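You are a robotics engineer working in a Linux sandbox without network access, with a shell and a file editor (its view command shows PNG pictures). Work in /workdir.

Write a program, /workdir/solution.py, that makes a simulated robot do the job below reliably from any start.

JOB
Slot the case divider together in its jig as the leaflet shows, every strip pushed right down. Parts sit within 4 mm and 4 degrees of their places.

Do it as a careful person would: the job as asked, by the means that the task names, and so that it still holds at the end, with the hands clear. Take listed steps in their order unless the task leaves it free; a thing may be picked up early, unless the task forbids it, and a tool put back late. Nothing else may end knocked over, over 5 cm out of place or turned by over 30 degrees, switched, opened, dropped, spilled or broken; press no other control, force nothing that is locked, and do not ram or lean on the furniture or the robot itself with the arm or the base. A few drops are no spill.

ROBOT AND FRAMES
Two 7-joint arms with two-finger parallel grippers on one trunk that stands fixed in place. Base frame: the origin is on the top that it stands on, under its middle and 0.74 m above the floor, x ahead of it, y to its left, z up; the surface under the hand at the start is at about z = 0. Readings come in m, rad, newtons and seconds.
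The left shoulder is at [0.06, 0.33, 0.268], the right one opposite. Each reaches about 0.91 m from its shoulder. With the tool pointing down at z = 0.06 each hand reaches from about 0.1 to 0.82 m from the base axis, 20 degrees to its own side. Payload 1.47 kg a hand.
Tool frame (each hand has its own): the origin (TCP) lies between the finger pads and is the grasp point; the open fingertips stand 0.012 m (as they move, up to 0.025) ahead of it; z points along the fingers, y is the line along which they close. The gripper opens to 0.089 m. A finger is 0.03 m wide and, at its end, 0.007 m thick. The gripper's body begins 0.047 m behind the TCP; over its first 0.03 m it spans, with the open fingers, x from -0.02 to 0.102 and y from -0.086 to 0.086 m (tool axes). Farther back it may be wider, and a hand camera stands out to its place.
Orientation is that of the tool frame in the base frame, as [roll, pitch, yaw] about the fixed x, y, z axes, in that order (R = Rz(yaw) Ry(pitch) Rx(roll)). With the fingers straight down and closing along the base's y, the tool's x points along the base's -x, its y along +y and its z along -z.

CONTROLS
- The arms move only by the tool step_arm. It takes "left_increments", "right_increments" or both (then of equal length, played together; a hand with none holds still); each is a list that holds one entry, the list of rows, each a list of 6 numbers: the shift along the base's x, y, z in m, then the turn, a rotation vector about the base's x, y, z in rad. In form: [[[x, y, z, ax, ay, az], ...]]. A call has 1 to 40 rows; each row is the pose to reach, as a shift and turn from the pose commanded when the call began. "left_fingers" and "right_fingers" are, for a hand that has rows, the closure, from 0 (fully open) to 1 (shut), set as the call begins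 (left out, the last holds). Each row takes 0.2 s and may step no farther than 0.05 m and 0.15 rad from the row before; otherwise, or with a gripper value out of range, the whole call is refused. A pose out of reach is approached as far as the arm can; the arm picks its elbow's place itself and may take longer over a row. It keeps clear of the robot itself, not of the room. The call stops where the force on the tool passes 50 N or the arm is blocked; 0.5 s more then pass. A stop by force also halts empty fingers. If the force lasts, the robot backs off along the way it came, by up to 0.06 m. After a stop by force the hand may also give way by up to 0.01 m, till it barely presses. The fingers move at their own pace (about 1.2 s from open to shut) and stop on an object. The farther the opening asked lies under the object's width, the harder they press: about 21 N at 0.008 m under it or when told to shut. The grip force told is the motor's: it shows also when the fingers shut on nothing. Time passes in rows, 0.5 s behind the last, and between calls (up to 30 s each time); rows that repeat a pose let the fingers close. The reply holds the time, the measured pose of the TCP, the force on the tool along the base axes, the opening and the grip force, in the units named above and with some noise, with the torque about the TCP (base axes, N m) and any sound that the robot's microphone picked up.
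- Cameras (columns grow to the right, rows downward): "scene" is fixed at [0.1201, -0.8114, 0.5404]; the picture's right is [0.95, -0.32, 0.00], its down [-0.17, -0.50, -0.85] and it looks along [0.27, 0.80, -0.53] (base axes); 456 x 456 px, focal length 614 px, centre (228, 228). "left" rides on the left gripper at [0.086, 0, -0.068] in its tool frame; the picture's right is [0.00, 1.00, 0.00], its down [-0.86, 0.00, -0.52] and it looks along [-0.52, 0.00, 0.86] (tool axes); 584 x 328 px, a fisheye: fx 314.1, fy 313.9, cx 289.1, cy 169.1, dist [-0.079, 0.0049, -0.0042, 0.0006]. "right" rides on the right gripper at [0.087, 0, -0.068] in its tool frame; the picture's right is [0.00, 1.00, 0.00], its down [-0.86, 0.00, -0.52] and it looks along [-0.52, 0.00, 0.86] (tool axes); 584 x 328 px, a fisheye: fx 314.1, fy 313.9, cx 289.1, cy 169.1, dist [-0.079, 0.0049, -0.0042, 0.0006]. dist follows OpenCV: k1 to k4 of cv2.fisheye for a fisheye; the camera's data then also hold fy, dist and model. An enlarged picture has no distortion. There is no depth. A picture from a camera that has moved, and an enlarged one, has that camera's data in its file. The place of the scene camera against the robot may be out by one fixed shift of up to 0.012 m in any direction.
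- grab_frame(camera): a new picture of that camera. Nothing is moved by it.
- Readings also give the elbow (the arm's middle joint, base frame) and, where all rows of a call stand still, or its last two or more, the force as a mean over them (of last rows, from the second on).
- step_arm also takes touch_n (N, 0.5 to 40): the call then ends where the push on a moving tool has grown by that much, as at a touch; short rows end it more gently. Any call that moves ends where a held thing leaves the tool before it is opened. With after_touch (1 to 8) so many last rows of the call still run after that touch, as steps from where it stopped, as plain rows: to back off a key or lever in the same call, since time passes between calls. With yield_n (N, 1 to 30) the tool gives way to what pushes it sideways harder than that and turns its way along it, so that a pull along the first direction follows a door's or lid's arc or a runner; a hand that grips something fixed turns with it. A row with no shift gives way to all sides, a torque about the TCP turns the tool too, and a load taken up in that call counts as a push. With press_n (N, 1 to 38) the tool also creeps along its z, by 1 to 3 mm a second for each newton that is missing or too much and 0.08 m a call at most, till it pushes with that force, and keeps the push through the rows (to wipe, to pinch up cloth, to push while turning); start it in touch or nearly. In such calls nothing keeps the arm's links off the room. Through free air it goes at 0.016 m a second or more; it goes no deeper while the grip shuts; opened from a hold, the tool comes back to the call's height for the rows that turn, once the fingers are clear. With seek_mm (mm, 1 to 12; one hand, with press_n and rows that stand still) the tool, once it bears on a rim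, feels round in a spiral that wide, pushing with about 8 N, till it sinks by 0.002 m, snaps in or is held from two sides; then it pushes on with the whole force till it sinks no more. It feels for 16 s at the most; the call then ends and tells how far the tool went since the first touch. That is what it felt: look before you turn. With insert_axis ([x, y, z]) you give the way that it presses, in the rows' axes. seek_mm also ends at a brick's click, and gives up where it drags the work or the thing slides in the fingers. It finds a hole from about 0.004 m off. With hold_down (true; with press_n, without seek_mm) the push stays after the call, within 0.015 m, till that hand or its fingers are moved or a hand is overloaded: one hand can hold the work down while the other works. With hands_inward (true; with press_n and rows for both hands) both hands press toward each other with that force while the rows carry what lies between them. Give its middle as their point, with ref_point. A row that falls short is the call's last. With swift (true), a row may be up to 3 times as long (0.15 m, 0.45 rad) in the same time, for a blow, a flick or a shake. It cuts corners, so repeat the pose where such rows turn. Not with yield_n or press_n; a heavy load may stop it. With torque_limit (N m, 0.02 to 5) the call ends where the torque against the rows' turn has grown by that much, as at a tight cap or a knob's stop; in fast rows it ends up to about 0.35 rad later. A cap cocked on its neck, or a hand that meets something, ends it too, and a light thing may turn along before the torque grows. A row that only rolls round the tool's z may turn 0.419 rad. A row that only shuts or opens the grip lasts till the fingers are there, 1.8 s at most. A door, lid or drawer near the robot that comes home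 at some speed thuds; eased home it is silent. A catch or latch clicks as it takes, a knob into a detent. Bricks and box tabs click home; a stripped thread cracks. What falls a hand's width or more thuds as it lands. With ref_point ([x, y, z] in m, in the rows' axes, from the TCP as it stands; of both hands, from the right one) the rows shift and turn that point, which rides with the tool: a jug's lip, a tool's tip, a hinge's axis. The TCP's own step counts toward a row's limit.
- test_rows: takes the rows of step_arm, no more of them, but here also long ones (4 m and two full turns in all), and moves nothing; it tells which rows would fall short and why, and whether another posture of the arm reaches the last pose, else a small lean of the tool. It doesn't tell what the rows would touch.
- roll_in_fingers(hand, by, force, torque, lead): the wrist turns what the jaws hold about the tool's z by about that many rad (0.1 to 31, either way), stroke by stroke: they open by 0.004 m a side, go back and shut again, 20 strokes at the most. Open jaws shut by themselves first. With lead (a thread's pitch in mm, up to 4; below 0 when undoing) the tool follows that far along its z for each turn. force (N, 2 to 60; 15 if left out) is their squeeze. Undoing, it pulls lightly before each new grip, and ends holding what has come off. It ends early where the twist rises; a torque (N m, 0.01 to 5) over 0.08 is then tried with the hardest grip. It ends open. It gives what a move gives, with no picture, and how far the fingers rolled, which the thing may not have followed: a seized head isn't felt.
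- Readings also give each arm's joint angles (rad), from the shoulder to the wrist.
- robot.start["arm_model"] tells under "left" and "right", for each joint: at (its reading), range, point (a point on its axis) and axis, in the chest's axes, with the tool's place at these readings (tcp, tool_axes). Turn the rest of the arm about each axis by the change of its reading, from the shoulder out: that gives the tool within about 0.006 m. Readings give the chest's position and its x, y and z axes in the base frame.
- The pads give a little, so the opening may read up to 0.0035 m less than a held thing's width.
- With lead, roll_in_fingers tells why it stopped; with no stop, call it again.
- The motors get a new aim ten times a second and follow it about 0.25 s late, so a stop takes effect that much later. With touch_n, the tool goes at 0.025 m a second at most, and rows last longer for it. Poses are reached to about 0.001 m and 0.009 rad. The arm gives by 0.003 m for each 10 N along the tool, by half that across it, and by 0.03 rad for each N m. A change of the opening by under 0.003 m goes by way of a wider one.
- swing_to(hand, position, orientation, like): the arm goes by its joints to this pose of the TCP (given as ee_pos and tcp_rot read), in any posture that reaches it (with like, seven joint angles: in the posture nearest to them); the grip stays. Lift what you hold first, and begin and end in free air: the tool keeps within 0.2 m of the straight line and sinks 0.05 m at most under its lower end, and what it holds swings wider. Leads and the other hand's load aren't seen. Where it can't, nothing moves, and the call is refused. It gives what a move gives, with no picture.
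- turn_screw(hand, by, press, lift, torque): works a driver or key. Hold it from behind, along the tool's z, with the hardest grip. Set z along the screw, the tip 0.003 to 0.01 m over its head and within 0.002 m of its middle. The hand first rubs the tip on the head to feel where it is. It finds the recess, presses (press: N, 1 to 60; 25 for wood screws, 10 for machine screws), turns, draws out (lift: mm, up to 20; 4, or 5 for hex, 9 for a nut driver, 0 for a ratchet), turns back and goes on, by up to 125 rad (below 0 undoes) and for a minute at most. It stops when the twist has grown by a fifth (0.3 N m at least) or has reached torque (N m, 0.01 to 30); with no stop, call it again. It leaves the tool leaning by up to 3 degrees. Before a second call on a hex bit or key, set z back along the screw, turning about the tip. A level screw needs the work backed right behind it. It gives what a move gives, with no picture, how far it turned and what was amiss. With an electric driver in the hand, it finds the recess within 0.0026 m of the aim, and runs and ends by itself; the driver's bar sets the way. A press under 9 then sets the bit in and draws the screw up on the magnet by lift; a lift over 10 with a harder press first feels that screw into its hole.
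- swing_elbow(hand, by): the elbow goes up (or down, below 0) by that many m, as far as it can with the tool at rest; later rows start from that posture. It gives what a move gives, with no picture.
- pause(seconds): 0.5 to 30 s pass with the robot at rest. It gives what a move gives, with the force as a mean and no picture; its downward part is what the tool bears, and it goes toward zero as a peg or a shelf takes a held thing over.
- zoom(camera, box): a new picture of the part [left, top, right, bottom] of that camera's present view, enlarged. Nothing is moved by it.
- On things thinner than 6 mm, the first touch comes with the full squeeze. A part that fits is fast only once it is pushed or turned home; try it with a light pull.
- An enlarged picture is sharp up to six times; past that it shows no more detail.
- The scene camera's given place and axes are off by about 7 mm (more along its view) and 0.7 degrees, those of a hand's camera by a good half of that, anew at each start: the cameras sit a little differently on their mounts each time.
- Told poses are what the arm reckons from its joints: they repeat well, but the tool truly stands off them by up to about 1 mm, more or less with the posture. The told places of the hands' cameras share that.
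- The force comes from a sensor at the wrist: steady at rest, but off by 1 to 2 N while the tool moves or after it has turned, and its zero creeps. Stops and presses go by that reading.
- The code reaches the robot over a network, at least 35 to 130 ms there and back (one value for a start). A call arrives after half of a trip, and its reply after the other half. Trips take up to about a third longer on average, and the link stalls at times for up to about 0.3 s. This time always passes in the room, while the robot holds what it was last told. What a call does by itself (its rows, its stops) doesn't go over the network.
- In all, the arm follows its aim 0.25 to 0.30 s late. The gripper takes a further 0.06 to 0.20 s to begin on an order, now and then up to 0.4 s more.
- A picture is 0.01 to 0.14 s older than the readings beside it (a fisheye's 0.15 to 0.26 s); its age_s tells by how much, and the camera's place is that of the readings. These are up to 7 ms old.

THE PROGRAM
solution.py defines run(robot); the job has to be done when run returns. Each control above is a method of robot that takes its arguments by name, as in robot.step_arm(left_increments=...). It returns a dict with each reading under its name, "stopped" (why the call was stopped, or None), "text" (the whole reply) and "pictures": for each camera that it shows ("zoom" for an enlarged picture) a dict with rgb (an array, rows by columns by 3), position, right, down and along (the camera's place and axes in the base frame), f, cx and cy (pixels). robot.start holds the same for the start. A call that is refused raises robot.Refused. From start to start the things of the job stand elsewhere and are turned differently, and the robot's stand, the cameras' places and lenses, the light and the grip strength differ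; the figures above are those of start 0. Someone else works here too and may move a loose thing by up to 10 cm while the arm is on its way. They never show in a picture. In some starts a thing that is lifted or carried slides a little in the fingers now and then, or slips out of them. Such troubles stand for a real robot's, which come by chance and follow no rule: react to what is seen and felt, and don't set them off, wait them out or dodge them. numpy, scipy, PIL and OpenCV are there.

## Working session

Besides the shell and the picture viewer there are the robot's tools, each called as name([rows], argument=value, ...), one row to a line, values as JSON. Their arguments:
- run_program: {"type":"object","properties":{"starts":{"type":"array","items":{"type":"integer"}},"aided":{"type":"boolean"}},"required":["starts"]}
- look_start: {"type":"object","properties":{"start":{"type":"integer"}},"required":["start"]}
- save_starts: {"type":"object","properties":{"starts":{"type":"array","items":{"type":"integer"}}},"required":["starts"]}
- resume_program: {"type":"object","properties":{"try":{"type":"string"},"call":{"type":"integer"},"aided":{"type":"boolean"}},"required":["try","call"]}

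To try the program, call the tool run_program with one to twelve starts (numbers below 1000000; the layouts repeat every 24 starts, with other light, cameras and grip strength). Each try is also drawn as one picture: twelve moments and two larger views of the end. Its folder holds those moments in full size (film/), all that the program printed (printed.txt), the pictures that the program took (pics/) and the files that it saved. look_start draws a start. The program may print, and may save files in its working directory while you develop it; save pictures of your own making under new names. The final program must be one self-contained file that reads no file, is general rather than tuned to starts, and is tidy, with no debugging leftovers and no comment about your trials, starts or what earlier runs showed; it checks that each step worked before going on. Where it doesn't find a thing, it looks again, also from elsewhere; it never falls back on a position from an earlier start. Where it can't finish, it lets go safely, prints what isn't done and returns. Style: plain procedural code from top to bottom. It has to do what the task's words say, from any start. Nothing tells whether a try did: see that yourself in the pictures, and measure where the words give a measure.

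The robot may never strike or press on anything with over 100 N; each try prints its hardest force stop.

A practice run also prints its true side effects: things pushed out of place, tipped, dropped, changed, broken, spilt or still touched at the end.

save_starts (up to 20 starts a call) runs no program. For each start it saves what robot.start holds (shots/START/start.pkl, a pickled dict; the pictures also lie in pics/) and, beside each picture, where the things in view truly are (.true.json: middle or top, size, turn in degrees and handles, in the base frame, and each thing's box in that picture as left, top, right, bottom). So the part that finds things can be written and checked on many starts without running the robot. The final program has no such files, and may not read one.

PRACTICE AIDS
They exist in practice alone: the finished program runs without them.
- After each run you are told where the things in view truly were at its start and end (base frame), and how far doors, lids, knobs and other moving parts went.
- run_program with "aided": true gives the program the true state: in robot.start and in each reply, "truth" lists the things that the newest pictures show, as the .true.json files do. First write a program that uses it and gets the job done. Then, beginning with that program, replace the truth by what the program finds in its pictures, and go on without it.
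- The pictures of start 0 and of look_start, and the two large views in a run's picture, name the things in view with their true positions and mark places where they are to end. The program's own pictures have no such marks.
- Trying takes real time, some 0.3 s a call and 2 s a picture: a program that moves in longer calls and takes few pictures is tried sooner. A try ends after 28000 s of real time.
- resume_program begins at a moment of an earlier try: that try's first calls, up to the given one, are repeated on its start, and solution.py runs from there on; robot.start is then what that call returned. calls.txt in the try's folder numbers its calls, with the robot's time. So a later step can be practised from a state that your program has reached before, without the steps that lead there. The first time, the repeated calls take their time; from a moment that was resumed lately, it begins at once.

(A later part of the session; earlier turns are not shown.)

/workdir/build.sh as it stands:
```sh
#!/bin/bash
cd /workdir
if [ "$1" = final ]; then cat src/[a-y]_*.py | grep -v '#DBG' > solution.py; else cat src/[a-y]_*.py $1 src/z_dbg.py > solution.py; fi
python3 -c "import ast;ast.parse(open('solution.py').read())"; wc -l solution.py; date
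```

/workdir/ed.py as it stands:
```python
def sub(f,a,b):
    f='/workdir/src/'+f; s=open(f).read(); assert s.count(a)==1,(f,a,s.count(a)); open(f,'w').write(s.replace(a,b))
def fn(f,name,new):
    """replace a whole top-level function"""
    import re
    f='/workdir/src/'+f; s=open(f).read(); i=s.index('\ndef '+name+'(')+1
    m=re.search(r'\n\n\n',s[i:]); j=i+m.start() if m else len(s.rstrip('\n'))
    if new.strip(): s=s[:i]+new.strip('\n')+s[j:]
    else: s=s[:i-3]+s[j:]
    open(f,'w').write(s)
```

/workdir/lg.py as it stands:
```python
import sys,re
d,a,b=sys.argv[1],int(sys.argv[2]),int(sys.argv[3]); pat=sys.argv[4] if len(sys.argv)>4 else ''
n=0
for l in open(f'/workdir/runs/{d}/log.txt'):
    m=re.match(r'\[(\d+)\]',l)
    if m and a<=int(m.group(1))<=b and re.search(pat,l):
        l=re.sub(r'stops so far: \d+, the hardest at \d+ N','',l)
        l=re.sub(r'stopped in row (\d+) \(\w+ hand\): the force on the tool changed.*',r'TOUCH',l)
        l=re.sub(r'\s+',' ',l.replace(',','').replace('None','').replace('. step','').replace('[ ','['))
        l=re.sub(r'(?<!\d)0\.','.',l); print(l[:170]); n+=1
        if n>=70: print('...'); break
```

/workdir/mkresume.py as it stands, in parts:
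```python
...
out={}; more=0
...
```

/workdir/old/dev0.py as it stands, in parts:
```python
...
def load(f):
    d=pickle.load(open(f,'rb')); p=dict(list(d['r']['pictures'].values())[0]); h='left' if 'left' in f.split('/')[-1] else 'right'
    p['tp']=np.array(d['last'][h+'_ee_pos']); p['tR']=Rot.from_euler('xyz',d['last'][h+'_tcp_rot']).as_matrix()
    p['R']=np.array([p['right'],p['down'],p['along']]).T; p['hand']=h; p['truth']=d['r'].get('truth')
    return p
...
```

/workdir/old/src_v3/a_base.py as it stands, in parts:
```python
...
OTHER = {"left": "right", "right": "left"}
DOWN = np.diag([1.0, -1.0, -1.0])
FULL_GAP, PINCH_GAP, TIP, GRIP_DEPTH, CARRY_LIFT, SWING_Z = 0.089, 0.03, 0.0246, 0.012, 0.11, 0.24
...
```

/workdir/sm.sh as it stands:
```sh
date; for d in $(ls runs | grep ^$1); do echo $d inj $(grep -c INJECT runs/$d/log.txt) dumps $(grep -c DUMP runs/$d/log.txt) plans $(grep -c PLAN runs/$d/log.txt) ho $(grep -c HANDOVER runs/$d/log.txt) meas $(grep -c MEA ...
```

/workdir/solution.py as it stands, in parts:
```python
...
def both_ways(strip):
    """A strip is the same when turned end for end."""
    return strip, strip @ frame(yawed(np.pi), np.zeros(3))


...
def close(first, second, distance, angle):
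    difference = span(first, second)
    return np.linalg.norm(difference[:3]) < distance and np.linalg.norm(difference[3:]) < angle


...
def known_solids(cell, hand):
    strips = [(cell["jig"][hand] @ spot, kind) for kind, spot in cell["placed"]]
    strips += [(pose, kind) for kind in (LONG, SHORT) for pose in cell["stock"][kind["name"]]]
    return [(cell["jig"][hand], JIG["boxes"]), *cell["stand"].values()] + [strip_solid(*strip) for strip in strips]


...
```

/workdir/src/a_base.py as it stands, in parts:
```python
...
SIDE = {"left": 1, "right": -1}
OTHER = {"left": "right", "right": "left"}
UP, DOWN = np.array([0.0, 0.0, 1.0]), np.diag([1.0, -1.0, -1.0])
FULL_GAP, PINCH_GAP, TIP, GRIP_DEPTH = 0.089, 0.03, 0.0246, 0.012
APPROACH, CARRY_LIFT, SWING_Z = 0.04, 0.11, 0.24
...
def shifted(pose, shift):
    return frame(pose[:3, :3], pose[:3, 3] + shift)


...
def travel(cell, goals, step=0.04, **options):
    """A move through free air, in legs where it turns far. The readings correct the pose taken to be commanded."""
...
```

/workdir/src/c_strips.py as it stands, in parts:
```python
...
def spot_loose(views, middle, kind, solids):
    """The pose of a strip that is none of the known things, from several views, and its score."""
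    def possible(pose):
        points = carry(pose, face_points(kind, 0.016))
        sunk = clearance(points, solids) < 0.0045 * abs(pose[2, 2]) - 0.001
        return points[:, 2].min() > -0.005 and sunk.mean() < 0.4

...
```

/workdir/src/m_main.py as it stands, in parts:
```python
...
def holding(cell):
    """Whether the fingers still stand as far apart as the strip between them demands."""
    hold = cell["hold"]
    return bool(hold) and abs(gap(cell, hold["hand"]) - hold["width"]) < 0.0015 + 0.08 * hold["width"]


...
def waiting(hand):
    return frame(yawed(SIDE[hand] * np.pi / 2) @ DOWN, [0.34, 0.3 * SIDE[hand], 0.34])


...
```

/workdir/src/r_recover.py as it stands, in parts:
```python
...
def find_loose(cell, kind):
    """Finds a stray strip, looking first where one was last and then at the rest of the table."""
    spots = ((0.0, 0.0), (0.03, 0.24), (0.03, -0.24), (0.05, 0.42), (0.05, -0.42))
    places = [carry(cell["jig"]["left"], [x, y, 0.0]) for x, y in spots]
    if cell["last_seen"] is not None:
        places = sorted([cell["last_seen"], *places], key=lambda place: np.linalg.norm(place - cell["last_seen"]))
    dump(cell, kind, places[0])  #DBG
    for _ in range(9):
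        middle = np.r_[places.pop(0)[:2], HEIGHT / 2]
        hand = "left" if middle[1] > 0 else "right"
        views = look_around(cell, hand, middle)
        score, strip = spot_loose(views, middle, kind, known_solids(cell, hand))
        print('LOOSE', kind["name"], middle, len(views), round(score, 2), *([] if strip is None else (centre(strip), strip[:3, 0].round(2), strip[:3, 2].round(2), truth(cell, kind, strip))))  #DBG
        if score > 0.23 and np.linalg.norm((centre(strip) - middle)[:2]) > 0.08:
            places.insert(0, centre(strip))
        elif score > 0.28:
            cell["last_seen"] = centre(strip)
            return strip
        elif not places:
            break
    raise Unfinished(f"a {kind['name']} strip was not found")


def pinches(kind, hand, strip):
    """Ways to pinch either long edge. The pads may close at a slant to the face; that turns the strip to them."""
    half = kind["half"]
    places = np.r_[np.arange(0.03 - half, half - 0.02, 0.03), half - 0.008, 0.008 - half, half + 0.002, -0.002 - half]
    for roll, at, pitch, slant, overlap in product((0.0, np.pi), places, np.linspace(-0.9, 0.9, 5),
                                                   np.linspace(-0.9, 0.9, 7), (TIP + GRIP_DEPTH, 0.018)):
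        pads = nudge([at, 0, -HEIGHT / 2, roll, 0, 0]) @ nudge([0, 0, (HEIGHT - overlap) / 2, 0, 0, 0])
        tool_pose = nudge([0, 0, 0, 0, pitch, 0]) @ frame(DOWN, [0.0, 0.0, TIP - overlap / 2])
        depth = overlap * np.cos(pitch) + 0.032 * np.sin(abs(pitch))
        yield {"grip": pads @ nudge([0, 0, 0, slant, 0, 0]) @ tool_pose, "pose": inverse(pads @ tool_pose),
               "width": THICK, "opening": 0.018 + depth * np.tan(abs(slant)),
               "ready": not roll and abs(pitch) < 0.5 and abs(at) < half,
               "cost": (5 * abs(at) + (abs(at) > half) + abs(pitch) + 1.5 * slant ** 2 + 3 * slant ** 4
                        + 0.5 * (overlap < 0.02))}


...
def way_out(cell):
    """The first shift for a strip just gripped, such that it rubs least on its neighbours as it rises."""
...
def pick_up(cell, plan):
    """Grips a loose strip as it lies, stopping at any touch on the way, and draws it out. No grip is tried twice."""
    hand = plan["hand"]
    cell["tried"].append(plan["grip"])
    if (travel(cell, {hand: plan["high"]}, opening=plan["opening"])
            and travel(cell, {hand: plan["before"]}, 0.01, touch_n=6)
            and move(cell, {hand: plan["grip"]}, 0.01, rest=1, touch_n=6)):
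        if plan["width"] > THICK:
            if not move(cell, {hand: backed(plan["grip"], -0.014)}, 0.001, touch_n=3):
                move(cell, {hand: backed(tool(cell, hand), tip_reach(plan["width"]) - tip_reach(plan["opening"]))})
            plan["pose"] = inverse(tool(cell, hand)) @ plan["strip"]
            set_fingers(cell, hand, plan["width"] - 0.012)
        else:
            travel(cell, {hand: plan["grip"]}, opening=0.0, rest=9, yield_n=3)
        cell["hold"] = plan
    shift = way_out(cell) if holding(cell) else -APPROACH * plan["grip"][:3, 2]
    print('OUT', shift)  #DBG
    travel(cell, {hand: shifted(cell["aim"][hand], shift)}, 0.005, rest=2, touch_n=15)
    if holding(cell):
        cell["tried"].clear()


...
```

```bash
cd /workdir && python3 - <<'E'
from ed import *
R='r_recover.py'
fn(R,'way_out','')
sub(R,'''    shift = way_out(cell) if holding(cell) else -APPROACH * plan["grip"][:3, 2]
    print('OUT', shift)  #DBG
    travel(cell, {hand: shifted(cell["aim"][hand], shift)}, 0.005, rest=2, touch_n=15)
    if holding(cell):
        cell["tried"].clear()
''','''    away = raised if holding(cell) else backed
    travel(cell, {hand: away(cell["aim"][hand], APPROACH)}, 0.005, rest=2, touch_n=15)
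    if holding(cell):
        cell["tried"].clear()
''')
sub(R,'and draws it out. No grip is tried twice.','and raises it. No failed grip is repeated.')
sub(R,'not roll and abs(pitch) < 0.5 and abs(at) < half','not roll and not pitch and abs(at) < half')
sub(R,'np.linspace(-0.9, 0.9, 5)','0.45 * np.arange(-2, 3)'); sub(R,'np.linspace(-0.9, 0.9, 7)','0.3 * np.arange(-3, 4)')
sub('a_base.py','UP, DOWN = np.array([0.0, 0.0, 1.0]), np.diag([1.0, -1.0, -1.0])','DOWN = np.diag([1.0, -1.0, -1.0])')
sub('m_main.py','[0.34, 0.3 * SIDE[hand], 0.34]','[0.34, 0.37 * SIDE[hand], 0.34]')
E
grep DUMP runs/030_start18/log.txt | head -2; grep DUMP runs/030_start22/log.txt | sed -n 3,5p;  python3 mkresume.py 030_start18:173 030_start22:306; ./build.sh r1.py
```

```text
[104] DUMP long [0.2992 0.1769 0.1621]
[173] DUMP short [ 0.2761 -0.0358  0.1627]
[213] DUMP short [ 0.3692 -0.2372  0.1621]
[279] DUMP short [ 0.3597 -0.1366  0.1617]
[306] DUMP short [ 0.3575 -0.1189  0.163 ]
030_start18 cell173.pkl 361.9
030_start22 cell306.pkl 669.9
1386 solution.py
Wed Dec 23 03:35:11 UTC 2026
```

resume_program(try="030_start18", call=173, aided=true)

```text
start 18: the program ran to its end; ended at 457 s after 45 calls; force stops 0; side effects: none; picture: runs/031_start18/film.png
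truly, at the start (base frame, m): long divider strip middle [0.378, 0.298, 0.052], turned 10.0 degrees; long divider strip middle [0.386, 0.254, 0.052], turned 10.0 degrees; long divider strip middle [0.394, 0.21, 0.052], turned 10.0 degrees; short divider strip middle [0.33, -0.276, 0.052], turned 1.0 degrees; short divider strip middle [0.33, -0.321, 0.052], turned 1.0 degrees; short divider strip middle [0.331, -0.366, 0.052], turned 1.0 degrees; short divider strip middle [0.331, -0.411, 0.052], turned 1.0 degrees; short strip stand middle [0.331, -0.344, 0.018], turned -89.0 degrees; leaflet middle [0.569, -0.064, 0.133], turned -91.0 degrees; long strip stand middle [0.386, 0.254, 0.018], turned -80.0 degrees
truly, at the end (base frame, m): long divider strip middle [0.2, -0.049, 0.052], turned -90.0 degrees; long divider strip middle [0.26, -0.049, 0.052], turned -90.0 degrees; long divider strip middle [0.32, -0.049, 0.052], turned -90.0 degrees; short divider strip middle [0.259, 0.04, 0.052], turned 0.0 degrees; short divider strip middle [0.33, -0.321, 0.052], turned 1.0 degrees; short divider strip middle [0.331, -0.366, 0.052], turned 1.0 degrees; short divider strip middle [0.331, -0.411, 0.052], turned 1.0 degrees; long strip stand middle [0.386, 0.252, 0.018], turned -80.0 degrees; leaflet middle [0.569, -0.064, 0.133], turned -91.0 degrees
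DONE
```

```bash
cd /workdir && python3 - <<'E'
from ed import *
sub('r_recover.py','score, strip = spot_loose(views, middle, kind, known_solids(cell, hand))','score, strip = spot_loose(views, middle, kind, known_solids(cell, hand)) if len(views) > 1 else (0.0, None)')
fn('c_strips.py','leading','''
def leading(guesses, count, possible=lambda pose: True):
    """The possible poses with the best scores, leaving out those that repeat a better one."""
    poses = []
    for _, pose in sorted(guesses, key=lambda guess: -guess[0]):
        if not any(close(way, other, 0.005, 0.06) for way in both_ways(pose) for other in poses) and possible(pose):
            poses.append(pose)
        if len(poses) == count:
            break
    return poses
''')
E
./build.sh final; awk 'length>120{print FILENAME": "FNR": "length}' solution.py; cat > lint.py <<'E'
import ast,re
s=open('solution.py').read(); t=ast.parse(s)
loads={}
for n in ast.walk(t):
    if isinstance(n,ast.Name) and isinstance(n.ctx,ast.Load): loads[n.id]=loads.get(n.id,0)+1
for n in t.body:
    names=[n.name] if hasattr(n,'name') else [x.id for tg in getattr(n,'targets',[]) for x in ast.walk(tg) if isinstance(x,ast.Name)]+[(a.asname or a.name) for a in getattr(n,'names',[])]
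    for x in names:
        if x not in loads: print('unused',x)
    if isinstance(n,ast.FunctionDef):
        L={x.id for x in ast.walk(n) if isinstance(x,ast.Name) and isinstance(x.ctx,ast.Load)}
        for x in {x.id for x in ast.walk(n) if isinstance(x,ast.Name) and isinstance(x.ctx,ast.Store)}|{a.arg for a in n.args.args}:
            if x not in L and x!='_': print('unused local',n.name,x)
E
python3 lint.py; (echo; echo 'SEED, WHICH, COUNT = 3, [0,1,2,3,4,5,6], 5'; cat drop.py) > d1.py; ./build.sh d1.py
```

```text
1299 solution.py
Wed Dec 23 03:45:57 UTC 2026
unused local pinches hand
unused local pinches strip
unused run
1402 solution.py
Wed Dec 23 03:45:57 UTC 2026
```

run_program(starts=[25,26,28,29,30,40,42,43], aided=true)

```text
start 25: the program ran to its end; ended at 455 s after 194 calls; force stops 0; side effects: none; picture: runs/032_start25/film.png
truly, at the start (base frame, m): long divider strip middle [0.433, 0.306, 0.052], turned -8.0 degrees; long divider strip middle [0.426, 0.262, 0.052], turned -8.0 degrees; long divider strip middle [0.42, 0.217, 0.052], turned -8.0 degrees; short divider strip middle [0.444, -0.315, 0.052], turned 0.0 degrees; short divider strip middle [0.444, -0.36, 0.052], turned 0.0 degrees; short divider strip middle [0.443, -0.405, 0.052], turned 0.0 degrees; short divider strip middle [0.443, -0.45, 0.052], turned 0.0 degrees; leaflet middle [0.701, -0.03, 0.133], turned -86.0 degrees; long strip stand middle [0.426, 0.262, 0.018], turned -98.0 degrees; short strip stand middle [0.443, -0.383, 0.018], turned -90.0 degrees
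truly, at the end (base frame, m): long divider strip middle [0.436, 0.314, 0.052], turned -12.0 degrees; long divider strip middle [0.345, 0.159, 0.009], turned -4.0 degrees; long divider strip middle [0.419, -0.05, 0.052], turned -90.0 degrees; short divider strip middle [0.444, -0.315, 0.052], turned 0.0 degrees; short divider strip middle [0.444, -0.36, 0.052], turned 0.0 degrees; short divider strip middle [0.443, -0.405, 0.052], turned 0.0 degrees; short divider strip middle [0.443, -0.45, 0.052], turned 0.0 degrees; short strip stand middle [0.443, -0.383, 0.018], turned -90.0 degrees; long strip stand middle [0.428, 0.27, 0.018], turned -102.0 degrees
Not done, with 1 of 7 strips put in: a long strip lies where the fingers cannot get at it

start 26: the program ran to its end; ended at 1348 s after 597 calls; force stops 0; side effects: none; picture: runs/032_start26/film.png
truly, at the start (base frame, m): long divider strip middle [0.331, 0.294, 0.052], turned 0.0 degrees; long divider strip middle [0.33, 0.249, 0.052], turned 0.0 degrees; long divider strip middle [0.33, 0.204, 0.052], turned 0.0 degrees; short divider strip middle [0.422, -0.31, 0.052], turned -4.0 degrees; short divider strip middle [0.419, -0.355, 0.052], turned -4.0 degrees; short divider strip middle [0.417, -0.4, 0.052], turned -4.0 degrees; short divider strip middle [0.414, -0.445, 0.052], turned -4.0 degrees; short strip stand middle [0.418, -0.377, 0.018], turned -94.0 degrees; leaflet middle [0.636, 0.003, 0.133], turned -86.0 degrees; long strip stand middle [0.33, 0.249, 0.018], turned -90.0 degrees
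truly, at the end (base frame, m): long divider strip middle [0.25, -0.05, 0.052], turned -90.0 degrees; long divider strip middle [0.31, -0.05, 0.052], turned -90.0 degrees; long divider strip middle [0.37, -0.049, 0.052], turned -90.0 degrees; short divider strip middle [0.31, 0.04, 0.052], turned 0.0 degrees; short divider strip middle [0.31, -0.02, 0.052], turned 0.0 degrees; short divider strip middle [0.311, -0.08, 0.052], turned 0.0 degrees; short divider strip middle [0.311, -0.14, 0.052], turned 0.0 degrees; short strip stand middle [0.415, -0.361, 0.018], turned -97.0 degrees; long strip stand middle [0.33, 0.251, 0.018], turned -90.0 degrees
Done: all strips are slotted in and pressed down.

start 28: the program ran to its end; ended at 1073 s after 476 calls; force stops 0; side effects: none; picture: runs/032_start28/film.png
truly, at the start (base frame, m): long divider strip middle [0.409, 0.289, 0.052], turned 1.0 degrees; long divider strip middle [0.41, 0.244, 0.052], turned 1.0 degrees; long divider strip middle [0.411, 0.199, 0.052], turned 1.0 degrees; short divider strip middle [0.401, -0.274, 0.052], turned 11.0 degrees; short divider strip middle [0.409, -0.318, 0.052], turned 11.0 degrees; short divider strip middle [0.418, -0.362, 0.052], turned 11.0 degrees; short divider strip middle [0.427, -0.406, 0.052], turned 11.0 degrees; long strip stand middle [0.41, 0.244, 0.018], turned -89.0 degrees; short strip stand middle [0.414, -0.34, 0.018], turned -79.0 degrees; leaflet middle [0.679, -0.04, 0.133], turned -88.0 degrees
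truly, at the end (base frame, m): long divider strip middle [0.3, -0.05, 0.052], turned -90.0 degrees; long divider strip middle [0.36, -0.05, 0.052], turned -90.0 degrees; long divider strip middle [0.42, -0.05, 0.052], turned 90.0 degrees; short divider strip middle [0.36, 0.04, 0.052], turned 0.0 degrees; short divider strip middle [0.36, -0.02, 0.052], turned 0.0 degrees; short divider strip middle [0.359, -0.08, 0.052], turned 0.0 degrees; short divider strip middle [0.36, -0.14, 0.052], turned 0.0 degrees; short strip stand middle [0.413, -0.337, 0.018], turned -78.0 degrees; long strip stand middle [0.416, 0.295, 0.018], turned -103.0 degrees
Done: all strips are slotted in and pressed down.

start 29: the program ran to its end; ended at 1027 s after 456 calls; force stops 0; side effects: none; picture: runs/032_start29/film.png
truly, at the start (base frame, m): long divider strip middle [0.309, 0.304, 0.052], turned -3.0 degrees; long divider strip middle [0.307, 0.259, 0.052], turned -3.0 degrees; long divider strip middle [0.304, 0.214, 0.052], turned -3.0 degrees; short divider strip middle [0.409, -0.336, 0.052], turned -35.0 degrees; short divider strip middle [0.384, -0.373, 0.052], turned -35.0 degrees; short divider strip middle [0.358, -0.41, 0.052], turned -35.0 degrees; short divider strip middle [0.333, -0.447, 0.052], turned -35.0 degrees; short strip stand middle [0.371, -0.392, 0.018], turned -125.0 degrees; long strip stand middle [0.307, 0.259, 0.018], turned -93.0 degrees; leaflet middle [0.67, -0.054, 0.133], turned -98.0 degrees
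truly, at the end (base frame, m): long divider strip middle [0.301, -0.049, 0.052], turned 90.0 degrees; long divider strip middle [0.36, -0.049, 0.052], turned -90.0 degrees; long divider strip middle [0.42, -0.05, 0.052], turned -90.0 degrees; short divider strip middle [0.36, 0.04, 0.052], turned 0.0 degrees; short divider strip middle [0.36, -0.02, 0.052], turned 0.0 degrees; short divider strip middle [0.36, -0.08, 0.052], turned 0.0 degrees; short divider strip middle [0.361, -0.139, 0.052], turned 0.0 degrees; short strip stand middle [0.371, -0.402, 0.018], turned -123.0 degrees; long strip stand middle [0.307, 0.26, 0.018], turned -93.0 degrees
Done: all strips are slotted in and pressed down.

start 30: the program ran to its end; ended at 1502 s after 678 calls; force stops 0; side effects: none; picture: runs/032_start30/film.png
truly, at the start (base frame, m): long divider strip middle [0.422, 0.294, 0.052], turned -19.0 degrees; long divider strip middle [0.407, 0.252, 0.052], turned -19.0 degrees; long divider strip middle [0.392, 0.209, 0.052], turned -19.0 degrees; short divider strip middle [0.281, -0.321, 0.052], turned 11.0 degrees; short divider strip middle [0.29, -0.365, 0.052], turned 11.0 degrees; short divider strip middle [0.298, -0.41, 0.052], turned 11.0 degrees; short divider strip middle [0.307, -0.454, 0.052], turned 11.0 degrees; leaflet middle [0.646, -0.14, 0.133], turned -98.0 degrees; short strip stand middle [0.294, -0.387, 0.018], turned -79.0 degrees; long strip stand middle [0.407, 0.252, 0.018], turned -109.0 degrees
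truly, at the end (base frame, m): long divider strip middle [0.3, -0.049, 0.052], turned 90.0 degrees; long divider strip middle [0.36, -0.049, 0.052], turned -90.0 degrees; long divider strip middle [0.42, -0.049, 0.052], turned 90.0 degrees; short divider strip middle [0.36, 0.04, 0.052], turned 0.0 degrees; short divider strip middle [0.36, -0.02, 0.052], turned 0.0 degrees; short divider strip middle [0.36, -0.08, 0.052], turned -180.0 degrees; short divider strip middle [0.36, -0.14, 0.052], turned 0.0 degrees; short strip stand middle [0.252, -0.382, 0.018], turned -87.0 degrees; long strip stand middle [0.408, 0.254, 0.018], turned -110.0 degrees
Done: all strips are slotted in and pressed down.

start 40: the program ran to its end; ended at 779 s after 371 calls; force stops 0; side effects: none; picture: runs/032_start40/film.png
truly, at the start (base frame, m): long divider strip middle [0.366, 0.271, 0.052], turned -19.0 degrees; long divider strip middle [0.351, 0.228, 0.052], turned -19.0 degrees; long divider strip middle [0.336, 0.186, 0.052], turned -19.0 degrees; short divider strip middle [0.36, -0.261, 0.052], turned 5.0 degrees; short divider strip middle [0.364, -0.306, 0.052], turned 5.0 degrees; short divider strip middle [0.368, -0.35, 0.052], turned 5.0 degrees; short divider strip middle [0.372, -0.395, 0.052], turned 5.0 degrees; short strip stand middle [0.366, -0.328, 0.018], turned -85.0 degrees; long strip stand middle [0.351, 0.228, 0.018], turned -109.0 degrees; leaflet middle [0.607, -0.063, 0.133], turned -87.0 degrees
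truly, at the end (base frame, m): long divider strip middle [0.2, -0.049, 0.052], turned -90.0 degrees; long divider strip middle [0.26, -0.049, 0.052], turned -90.0 degrees; long divider strip middle [0.32, -0.049, 0.052], turned -90.0 degrees; short divider strip middle [0.26, 0.04, 0.052], turned 0.0 degrees; short divider strip middle [0.26, -0.02, 0.052], turned 0.0 degrees; short divider strip middle [0.26, -0.08, 0.052], turned 0.0 degrees; short divider strip middle [0.261, -0.14, 0.052], turned 0.0 degrees; short strip stand middle [0.366, -0.327, 0.018], turned -85.0 degrees; long strip stand middle [0.352, 0.229, 0.018], turned -110.0 degrees
Done: all strips are slotted in and pressed down.

start 42: the program ran to its end; ended at 913 s after 437 calls; force stops 0; side effects: none; picture: runs/032_start42/film.png
truly, at the start (base frame, m): long divider strip middle [0.378, 0.298, 0.052], turned 10.0 degrees; long divider strip middle [0.386, 0.254, 0.052], turned 10.0 degrees; long divider strip middle [0.394, 0.21, 0.052], turned 10.0 degrees; short divider strip middle [0.33, -0.276, 0.052], turned 1.0 degrees; short divider strip middle [0.33, -0.321, 0.052], turned 1.0 degrees; short divider strip middle [0.331, -0.366, 0.052], turned 1.0 degrees; short divider strip middle [0.332, -0.411, 0.052], turned 1.0 degrees; leaflet middle [0.569, -0.064, 0.133], turned -91.0 degrees; long strip stand middle [0.386, 0.254, 0.018], turned -80.0 degrees; short strip stand middle [0.331, -0.344, 0.018], turned -89.0 degrees
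truly, at the end (base frame, m): long divider strip middle [0.2, -0.05, 0.052], turned -90.0 degrees; long divider strip middle [0.26, -0.049, 0.052], turned 90.0 degrees; long divider strip middle [0.32, -0.049, 0.052], turned -90.0 degrees; short divider strip middle [0.26, 0.04, 0.052], turned 0.0 degrees; short divider strip middle [0.26, -0.019, 0.052], turned 0.0 degrees; short divider strip middle [0.26, -0.079, 0.052], turned 0.0 degrees; short divider strip middle [0.26, -0.14, 0.052], turned 0.0 degrees; short strip stand middle [0.331, -0.341, 0.018], turned -90.0 degrees; long strip stand middle [0.385, 0.256, 0.018], turned -80.0 degrees
Done: all strips are slotted in and pressed down.

start 43: the program ran to its end; ended at 983 s after 450 calls; force stops 0; side effects: none; picture: runs/032_start43/film.png
truly, at the start (base frame, m): long divider strip middle [0.424, 0.246, 0.052], turned 2.0 degrees; long divider strip middle [0.426, 0.201, 0.052], turned 2.0 degrees; long divider strip middle [0.428, 0.156, 0.052], turned 2.0 degrees; short divider strip middle [0.31, -0.269, 0.052], turned -1.0 degrees; short divider strip middle [0.31, -0.314, 0.052], turned -1.0 degrees; short divider strip middle [0.309, -0.359, 0.052], turned -1.0 degrees; short divider strip middle [0.308, -0.404, 0.052], turned -1.0 degrees; long strip stand middle [0.426, 0.201, 0.018], turned -88.0 degrees; short strip stand middle [0.309, -0.337, 0.018], turned -91.0 degrees; leaflet middle [0.678, -0.171, 0.133], turned -94.0 degrees
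truly, at the end (base frame, m): long divider strip middle [0.3, -0.049, 0.052], turned 90.0 degrees; long divider strip middle [0.36, -0.049, 0.052], turned -90.0 degrees; long divider strip middle [0.42, -0.049, 0.052], turned 90.0 degrees; short divider strip middle [0.36, 0.04, 0.052], turned 0.0 degrees; short divider strip middle [0.36, -0.02, 0.052], turned 0.0 degrees; short divider strip middle [0.36, -0.08, 0.052], turned 0.0 degrees; short divider strip middle [0.36, -0.14, 0.052], turned 0.0 degrees; short strip stand middle [0.309, -0.333, 0.018], turned -90.0 degrees; long strip stand middle [0.426, 0.205, 0.018], turned -87.0 degrees
Done: all strips are slotted in and pressed down.
```

```bash
cd /workdir && bash sm.sh 032
```

```text
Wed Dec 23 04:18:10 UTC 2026
032_start25 inj 4 dumps 4 plans 3 ho 0 meas 1
032_start26 inj 8 dumps 10 plans 10 ho 2 meas 8
[387] r 877.0 [.3214 -.0064 .2687] gap .068 heard: thud stopped in row 10 (right hand): the held thing left the tool; the commanded pose is
032_start28 inj 6 dumps 8 plans 8 ho 1 meas 7
032_start29 inj 4 dumps 7 plans 7 ho 1 meas 7
[78] r 169.2 [.1983 .1513 .0391] gap .0668 stopped in row 4 (right hand): the held thing left the tool; the commanded pose is now the measur
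[127] l 302.1 [.1966 .1502 .0383] gap .0648 stopped in row 4 (left hand): the held thing left the tool; the commanded pose is now the meas
032_start30 inj 7 dumps 13 plans 13 ho 3 meas 9
[325] REFUSED swing_to it found no way there; nothing moved 
[343] r 756.5 [.29 -.3599 .1101] gap .006 stopped in row 3 (right hand): the held thing left the tool; the commanded pose is now the meas
[453] r 998.3 [.287 -.3607 .1906] gap .0 stopped in row 7 (right hand): the held thing left the tool; the commanded pose is now the measure
[525] REFUSED swing_to it found no way there; nothing moved 
[616] r 1373.5 [.2921 -.4498 .1791] gap .0 stopped in row 7 (right hand): the held thing left the tool; the commanded pose is now the meas
032_start40 inj 4 dumps 4 plans 4 ho 1 meas 7
032_start42 inj 5 dumps 5 plans 5 ho 2 meas 8
032_start43 inj 6 dumps 7 plans 6 ho 2 meas 8
```

```bash
cd /workdir && cat > st.py <<'E'
import pickle,sys,numpy as np
for d in sys.argv[1:]:
    L=pickle.load(open(f'runs/{d}/log.pkl','rb')); last={}
    for i,(n,kw,r) in enumerate(L):
        for t in r.get('truth') or []:
            if 'stand' in t['name'] or 'leaflet' in t['name']:
                p=np.r_[t['centre'][:2],t['yaw']/500]
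                if t['name'] in last and np.abs(p-last[t['name']]).max()>0.005: print(d,i,t['name'],((p-last[t['name']])*[1000,1000,500]).round())
                last[t['name']]=p
E
python3 st.py $(ls runs | grep -E '^03[02]'); python3 lg.py 032_start25 0 300 'INJECT|LOOSE|PLAN'; python3 lg.py 032_start28 0 250 'INJECT|LOOSE|PLAN';  python3 lg.py 032_start30 290 680 'INJECT|LOOSE|PLAN'
```

```text
030_start23 373 short strip stand [-4. 10. -3.]
032_start25 119 long strip stand [ 1.  5. -4.]
032_start26 515 short strip stand [-3. 11. -4.]
032_start28 215 long strip stand [ 3. 19. -7.]
032_start28 237 long strip stand [ 3. 25. -7.]
032_start29 389 short strip stand [  0. -11.   2.]
032_start30 294 short strip stand [-16.  16.  -2.]
032_start30 320 short strip stand [ 1.  8. -2.]
032_start30 321 short strip stand [-23. -23.  -7.]
032_start30 342 short strip stand [ 0. -6.  0.]
032_start30 343 short strip stand [ 0. -6.  0.]
032_start30 452 short strip stand [0. 8. 0.]
[41] INJECT 0 .0 .018 
[56] LOOSE long [.3608 .219 .04 ] 5 .53 [.4108 .2211 .0509] [.99 -.14 -. ] [.01 .04 1. ] 
[59] PLAN 1422 0 left cost -.23 opening .018 local [-. . -.012 . . . ] lean [-.04 .01 . -.14] 
[97] INJECT 1 .4 .013 
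[112] LOOSE long [.3609 .264 .04 ] 5 .63 [.3969 .2904 .0639] [-.99 .14 . ] [.08 .57 .82] 
[115] PLAN 860 0 left cost .61 opening .029 local [-.142 -.002 -.012 .3 -. . ] lean [-.31 .04 . -.14] 
[125] INJECT 1 .36 .017 
[140] LOOSE long [.3605 .0909 .04 ] 5 .67 [.348 .1786 .0243] [-.99 .09 -.05] [.06 .93 .37] 
[152] LOOSE long [.348 .1786 .04 ] 5 .69 [.3476 .1784 .024 ] [-.99 .09 -.05] [.06 .92 .39] 
[155] PLAN 244 0 left cost 1.66 opening .030 local [-.03 -.009 .004 .6 -. . ] lean [-.58 .01 . -.1 ] 
[164] INJECT 1 .33 .016 
[179] LOOSE long [.3563 .0581 .04 ] 5 .71 [.3453 .1587 .0117] [-1. .06 -.05] [.06 1. -.04] 
[191] LOOSE long [.3453 .1587 .04 ] 5 .7 [.3449 .1592 .0111] [-1. .06 -.04] [.07 1. -.04] 
[42] INJECT 0 .0 .023 
[57] LOOSE long [.3595 .0864 .04 ] 5 .59 [.3573 .1343 .0255] [-1. . .] [-. -.82 .58] 
[60] PLAN 404 0 right cost 1.73 opening .024 local [.12 .005 .006 -.3 -. -. ] lean [.66 -. . -. ] 
[66] INJECT 0 .0 .025 
[81] LOOSE long [.3574 .1304 .04 ] 5 .61 [.3613 .1412 .0232] [-1. .01 -. ] [-.01 -.85 .53] 
[84] PLAN 332 0 right cost 1.90 opening .024 local [-.12 .005 .006 -.3 -. -. ] lean [.71 -.01 . -.01] 
[167] LOOSE long [.3601 .2928 .04 ] 5 .57 [.4033 .2934 .0511] [-1. -.03 -. ] [-. . 1.] 
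[170] PLAN 2018 0 left cost -.29 opening .018 local [. . -.012 -. -. . ] lean [-. -. -. .03] 
[180] INJECT 2 .28 .018 
[195] LOOSE long [.3598 .1076 .04 ] 5 .66 [.3601 .2312 .0392] [-1. -.01 -. ] [-.01 1. -.02] 
[207] LOOSE long [.3601 .2312 .04 ] 5 .67 [.3601 .2309 .0387] [-1. -.01 -. ] [-.01 1. .01] 
[210] PLAN 284 0 left cost 2.24 opening .030 local [-.06 -.009 .004 .6 -. . ] lean [-.96 -.01 -. .01] 
[229] LOOSE long [.3575 .266 .04 ] 5 .67 [.359 .2642 .0382] [1. -.01 . ] [.01 1. .01] 
[232] PLAN 340 0 left cost 2.22 opening .030 local [-.06 -.009 .004 .6 -. . ] lean [-.96 .01 . -.01] 
[307] LOOSE short [.2895 -.3497 .04 ] 5 .36 [.2803 -.3877 .0539] [-.98 -.18 -. ] [-.02 .07 1. ] 
[316] PLAN 12 6 right cost 8.23 opening .064 local [-.134 -.008 -.003 .837 -.837 -.404] lean [.74 -.86 . -.23] 
[335] LOOSE short [.248 -.3879 .04 ] 5 .38 [.2602 -.3627 .0755] [1. .05 . ] [-. -.08 1. ] 
[338] PLAN 1162 0 right cost .04 opening .029 local [.03 .002 -.012 -.3 . -. ] lean [-.22 -.01 -. .04] 
[357] LOOSE short [.2605 -.3652 .04 ] 5 .44 [.2619 -.3226 .0406] [-1. -.05 -. ] [-.05 1. .04] 
[360] PLAN 150 0 right cost 2.27 opening .043 local [-.09 -.004 -.013 .6 -. -. ] lean [-.93 -.04 -. .05] 
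[367] INJECT 3 .73 .023 
[381] LOOSE short [.2604 -.0004 .04 ] 5 .65 [.2426 -.0162 .0654] [.86 -.04 .5 ] [.01 1. .05] 
[386] PLAN 422 2 right cost 2.52 opening .088 local [-. -.017 -.039 1.514 -. . ] lean [-.02 -.53 -. -.04] 
[395] INJECT 3 .15 .017 
[409] LOOSE short [.3218 -.0021 .04 ] 5 .6 [.2646 .0033 .0725] [.81 . .58] [-.02 1. .02] 
[412] PLAN 560 0 left cost 2.45 opening .043 local [.09 -.004 -.013 .6 -. -. ] lean [-.99 -.42 -. -.32] 
[467] LOOSE short [.2569 -.362 .04 ] 5 .38 [.263 -.3622 .0554] [-1. -.04 .01] [.01 -.05 1. ] 
[470] PLAN 1371 0 right cost -.21 opening .018 local [.03 . -.012 . . . ] lean [.05 .01 . .04] 
[508] INJECT 5 .08 .013 
[523] LOOSE short [.2841 -.3149 .04 ] 5 .48 [.2686 -.4057 .0435] [-1. -.05 -.01] [.05 -1. .02] 
[535] LOOSE short [.2686 -.4057 .04 ] 5 .54 [.2655 -.4049 .0389] [-1. -.05 -. ] [.05 -1. -. ] 
[538] PLAN 34 0 right cost 4.71 opening .041 local [. .012 -.081 -2.242 -. -. ] lean [-.67 -.03 -. .04] 
[557] LOOSE short [.2633 -.3685 .04 ] 5 .6 [.2661 -.3766 .0421] [-1. -.05 -.01] [.05 -1. .01] 
[563] PLAN 66 3 right cost 2.72 opening .088 local [. -.019 -.04 1.566 -. -. ] lean [. -.01 . -3.1 ] 
[630] LOOSE short [.2622 -.4513 .04 ] 5 .39 [.263 -.4479 .0527] [1. .05 -.01] [.01 -.01 1. ] 
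[633] PLAN 1914 0 right cost -.26 opening .018 local [.03 . -.012 . -. . ] lean [.01 .01 . .05] 
```

```bash
cd /workdir && ls && wc -l src/*.py && cat src/a_base.py
```

```text
build.sh
cand
d1.py
data
devlib.py
drop.py
e2.py
ed.py
feats.pkl
g1.py
joints.py
lg.py
lint.py
mkdata.py
mkresume.py
mont.py
old
pics
r1.py
runs
shots
sm.sh
solution.py
src
st.py
start0
t1.png
t1.py
t10.py
t11.py
t11.txt
t11b.txt
t12.py
t13.py
t14.py
t15.py
t2.py
t3.py
t4.py
t5.py
t6.py
t7.py
t8.py
t9.py
  271 src/a_base.py
  211 src/b_vision.py
  298 src/c_strips.py
   53 src/d_room.py
  223 src/m_main.py
  175 src/r_recover.py
   81 src/x_run.py
   54 src/z_dbg.py
 1366 total
"""Slots the case divider together in its jig.

The left hand stands the three long strips in the jig's rails, slots up. The right hand then pushes the four
short strips down across them, from left to right. Poses are 4 x 4 matrices in the base frame. A strip's own
frame lies in the middle of its top edge, with x along the strip and z up.
"""
from itertools import combinations, product

import cv2
import numpy as np
from scipy.ndimage import uniform_filter1d
from scipy.spatial.transform import Rotation

# The strips.
PITCH, THICK, HEIGHT, FLUTE = 0.06, 0.003, 0.08, 0.00775
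SLOT, SLOT_MOUTH, SLOT_LEAD, SLOT_DEPTH = 0.0019, 0.0059, 0.008, 0.041
LONG = {"name": "long", "hand": "left", "half": 0.15, "slots": (-0.09, -0.03, 0.03, 0.09), "grip_at": 0.0,
        "count": 3, "stand": 0.08}
SHORT = {"name": "short", "hand": "right", "half": 0.12, "slots": (-0.06, 0.0, 0.06), "grip_at": 0.03,
         "count": 4, "stand": 0.11}
STAND_PITCH, STAND_BAR, STAND_Z = 0.045, (0.006, 0.031), 0.036

# The jig, as half widths and heights about the middle of its foot.
BOARD_X, BOARD_Y, BOARD_Z = 0.1297, 0.1647, 0.012
RAIL_X, RAIL_IN, RAIL_OUT, RAIL_Z = 0.0901, 0.1219, 0.151, 0.045
WALL_OUT, WALL_Z = 0.162, 0.0385
GROOVE, GROOVE_MOUTH, GROOVE_Z = 0.00185, 0.00485, 0.0407
TOP_Z = BOARD_Z + HEIGHT

# The hands. They work with their cameras outward, which keeps the wrists in the middle of their range.
SIDE = {"left": 1, "right": -1}
OTHER = {"left": "right", "right": "left"}
DOWN = np.diag([1.0, -1.0, -1.0])
FULL_GAP, PINCH_GAP, TIP, GRIP_DEPTH = 0.089, 0.03, 0.0246, 0.012
APPROACH, CARRY_LIFT, SWING_Z = 0.04, 0.11, 0.24


class Unfinished(Exception):
    """The job cannot go on."""


# ---------------------------------------------------------------- geometry

def turn(vector):
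    return Rotation.from_rotvec(vector).as_matrix()


def turn_of(matrix):
    return Rotation.from_matrix(matrix).as_rotvec()


def yawed(angle):
    return turn([0.0, 0.0, angle])


def frame(rotation, place):
    matrix = np.eye(4)
    matrix[:3, :3], matrix[:3, 3] = rotation, place
    return matrix


def inverse(pose):
    return np.linalg.inv(pose)


def carry(pose, points):
    return np.asarray(points) @ pose[:3, :3].T + pose[:3, 3]


def nudge(values):
    return frame(turn(values[3:6]), values[:3])


def shifted(pose, shift):
    return frame(pose[:3, :3], pose[:3, 3] + shift)


def raised(pose, height):
    return shifted(pose, [0.0, 0.0, height])


def backed(pose, distance):
    return shifted(pose, -distance * pose[:3, 2])


def centre(strip):
    return carry(strip, [0.0, 0.0, -HEIGHT / 2])


def both_ways(strip):
    """A strip is the same when turned end for end."""
    return strip, strip @ frame(yawed(np.pi), np.zeros(3))


def heading(pose):
    return np.arctan2(pose[1, 0], pose[0, 0])


def span(start, end):
    """The shift and the turn, in base axes, that lead from one pose to another."""
    return np.r_[end[:3, 3] - start[:3, 3], turn_of(end[:3, :3] @ start[:3, :3].T)]


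def stepped(pose, row):
    return frame(turn(row[3:]) @ pose[:3, :3], pose[:3, 3] + row[:3])


def close(first, second, distance, angle):
    difference = span(first, second)
    return np.linalg.norm(difference[:3]) < distance and np.linalg.norm(difference[3:]) < angle


def ring(middle, radius):
    angles = np.arange(8) * np.pi / 4
    return middle + radius * np.c_[np.cos(angles), np.sin(angles), np.zeros(8)]


# ---------------------------------------------------------------- the robot

def tool(cell, hand):
    now = cell["now"]
    return frame(Rotation.from_euler("xyz", now[hand + "_tcp_rot"]).as_matrix(), now[hand + "_ee_pos"])


def wrench(cell, hand):
    return np.r_[cell["now"][hand + "_wrist_force"], cell["now"][hand + "_torque"]]


def gap(cell, hand):
    return cell["now"][hand + "_finger_gap"]


def new_cell(robot):
    """Everything that the program knows about the robot and the work."""
    cell = {"robot": robot, "now": robot.start, "aim": {}, "lens": {}, "mount": {}, "jig": {}, "shoulder": {},
            "hold": None, "last_seen": None, "tried": [], "placed": [], "stand": {},
            "stock": {"long": [], "short": []}}
    for hand in SIDE:
        lens = cell["lens"][hand] = robot.start["pictures"][hand]
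        axes = Rotation.from_matrix(np.array([lens["right"], lens["down"], lens["along"]]).T).as_matrix()
        cell["aim"][hand] = tool(cell, hand)
        cell["shoulder"][hand] = np.add(robot.start["chest position"], robot.start["arm_model"][hand]["point"][0])
        cell["mount"][hand] = inverse(tool(cell, hand)) @ frame(axes, lens["position"])
    return cell


def move(cell, goals, step=0.04, opening=None, rest=0, **options):
    """Takes the hands straight to their goals, easing in and out. Tells whether they got there."""
    spans = {hand: span(cell["aim"][hand], goal) for hand, goal in goals.items()}
    length = max(max(np.linalg.norm(s[:3]), np.linalg.norm(s[3:]) / 3) for s in spans.values())
    count = int(np.clip(np.ceil(length / step), 1, 36 - rest))
    pace = np.r_[1 / 3, 2 / 3, np.ones(count - 2), 2 / 3, 1 / 3] if count > 2 and step > 0.01 else np.ones(count)
    shares = np.r_[np.cumsum(pace) / pace.sum(), np.ones(rest)]
    for hand in goals:
        options[hand + "_increments"] = [np.outer(shares, spans[hand]).tolist()]
        if opening is not None:
            options[hand + "_fingers"] = float(np.clip(1 - opening / FULL_GAP, 0, 1))
    now = cell["now"] = cell["robot"].step_arm(**options)
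    arrived = not now["stopped"] and "out of reach" not in now["text"]
    for hand, goal in goals.items():
        cell["aim"][hand] = goal if arrived and close(goal, tool(cell, hand), 0.012, 0.06) else tool(cell, hand)
    return arrived


def bearing(cell, hand, pose):
    """The direction from the shoulder to the wrist."""
    x, y, _ = carry(pose, [0.0, 0.0, -0.2]) - cell["shoulder"][hand]
    return np.arctan2(y, x)


def lean_and_twist(cell, hand, pose):
    """A tool's turn as a lean from straight down and a twist, counted the way round that the wrist can go."""
    axis = np.cross([0.0, 0.0, -1.0], pose[:3, 2])
    lean = axis / (np.linalg.norm(axis) + 1e-9) * np.arccos(np.clip(-pose[2, 2], -1, 1))
    ahead = bearing(cell, hand, pose)
    return np.r_[lean, ahead + heading(yawed(-ahead) @ turn(-lean) @ pose[:3, :3])]


def waypoints(cell, hand, goal, legs):
    """Poses on the way to a goal. A hand that holds a strip turns about the strip's centre."""
    hold = cell["hold"]
    pivot = centre(hold["pose"]) if hold and hold["hand"] == hand else np.zeros(3)
    first, last = (np.r_[carry(pose, pivot), lean_and_twist(cell, hand, pose)] for pose in (cell["aim"][hand], goal))
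    return [frame(turn(stop[3:6]) @ yawed(stop[6]) @ DOWN, stop[:3]) @ frame(np.eye(3), -pivot)
            for stop in np.linspace(first, last, legs + 1)[1:]]


def travel(cell, goals, step=0.04, **options):
    """A move through free air, in legs where it turns far. The readings correct the pose taken to be commanded."""
    turns = [lean_and_twist(cell, hand, goals[hand]) - lean_and_twist(cell, hand, cell["aim"][hand]) for hand in goals]
    legs = 1 + int(np.linalg.norm(turns, axis=1).max() / 1.8)
    for stops in zip(*(waypoints(cell, hand, goal, legs) for hand, goal in goals.items())):
        if not move(cell, dict(zip(goals, stops)), step, **options):
            return False
    for hand in goals:
        aim, here = cell["aim"][hand], tool(cell, hand)
        cell["aim"][hand] = stepped(aim, 0.3 * span(aim, here)) if close(aim, here, 0.002, 0.02) else here
    return True


def rise(cell, hand, height):
    aim = cell["aim"][hand]
    return aim[2, 3] > height - 0.005 or travel(cell, {hand: raised(aim, height - aim[2, 3])}, 0.025)


def set_fingers(cell, hand, opening):
    move(cell, {hand: cell["aim"][hand]}, opening=opening)


def swing(cell, hand, goal):
    """Takes an empty hand high over the table to a pose, ending with the elbow up."""
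    rise(cell, hand, SWING_Z)
    angles = Rotation.from_matrix(goal[:3, :3]).as_euler("xyz")
    like = [float(-SIDE[hand] * bearing(cell, hand, goal)), -0.5, 0.0, 2.1, 0.0, 1.5, 0.0]
    try:
        cell["now"] = cell["robot"].swing_to(hand=hand, position=goal[:3, 3].tolist(), orientation=angles.tolist(),
                                             like=like)
    except cell["robot"].Refused:
        return False
    cell["aim"][hand] = tool(cell, hand)
    return close(goal, tool(cell, hand), 0.01, 0.05)


def go_high(cell, hand, goal):
    """Takes an empty hand out of the way, in a straight line if the arm cannot swing there."""
    if not swing(cell, hand, goal):
        travel(cell, {hand: goal})


def parked(hand, aside=0.38):
    return frame(DOWN, [0.34, aside * SIDE[hand], 0.36])


def take_posture(cell):
    """Brings both arms, however they stand, high up into a posture with the elbow up and the wrist free."""
    move(cell, {hand: frame(tool(cell, hand)[:3, :3], [0.37, 0.34 * SIDE[hand], 0.38]) for hand in SIDE},
         opening=FULL_GAP)
    for hand in SIDE:
        offsets = ([0.0, 0.0, 0.0], [0.06, 0.0, 0.06], [0.04, 0.08 * SIDE[hand], 0.06], [0.1, 0.0, 0.14])
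        if not any(swing(cell, hand, shifted(parked(hand), offset)) for offset in offsets):
            raise Unfinished(f"the {hand} arm cannot take its working posture")


def pixels(lens, rays):
    flat = rays[..., :2] / np.maximum(rays[..., 2:], 1e-6)
    if lens.get("model") == "fisheye":
        radius = np.linalg.norm(flat, axis=-1, keepdims=True) + 1e-9
        angle = np.arctan(radius)
        flat = flat / radius * angle * np.polyval([*lens["dist"][::-1], 1.0], angle ** 2)
    return flat * [lens["f"], lens.get("fy", lens["f"])] + [lens["cx"] - 0.5, lens["cy"] - 0.5]


def look(cell, hand, points=None):
    """A view from a hand's camera: the whole picture, or enlarged around the given points."""
    lens, eye = cell["lens"][hand], tool(cell, hand) @ cell["mount"][hand]
    if points is None:
        picture = cell["robot"].grab_frame(camera=hand)["pictures"][hand]
    else:
        size = np.array(lens["rgb"].shape[1::-1])
        spots = pixels(lens, carry(inverse(eye), points))
        low = np.clip(spots.min(0) - 8, 0, size - 40)
        high = np.clip(spots.max(0) + 8, low + 40, size)
        picture = cell["robot"].zoom(camera=hand, box=[int(v) for v in (*low, *high)])["pictures"]["zoom"]
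    return dict(picture, eye=eye, hands=[(tool(cell, h), gap(cell, h)) for h in SIDE])


def viewpoint(cell, hand, target, distance, yaw, tilt):
    """The tool pose whose camera looks at the target from that far, tilted by that much from straight down."""
    mount = cell["mount"][hand]
    rotation = yawed(yaw) @ turn([0.0, tilt - np.arcsin(-mount[0, 2]), 0.0]) @ DOWN
    return frame(rotation, np.asarray(target) - rotation @ (distance * mount[:3, 2] + mount[:3, 3]))
```

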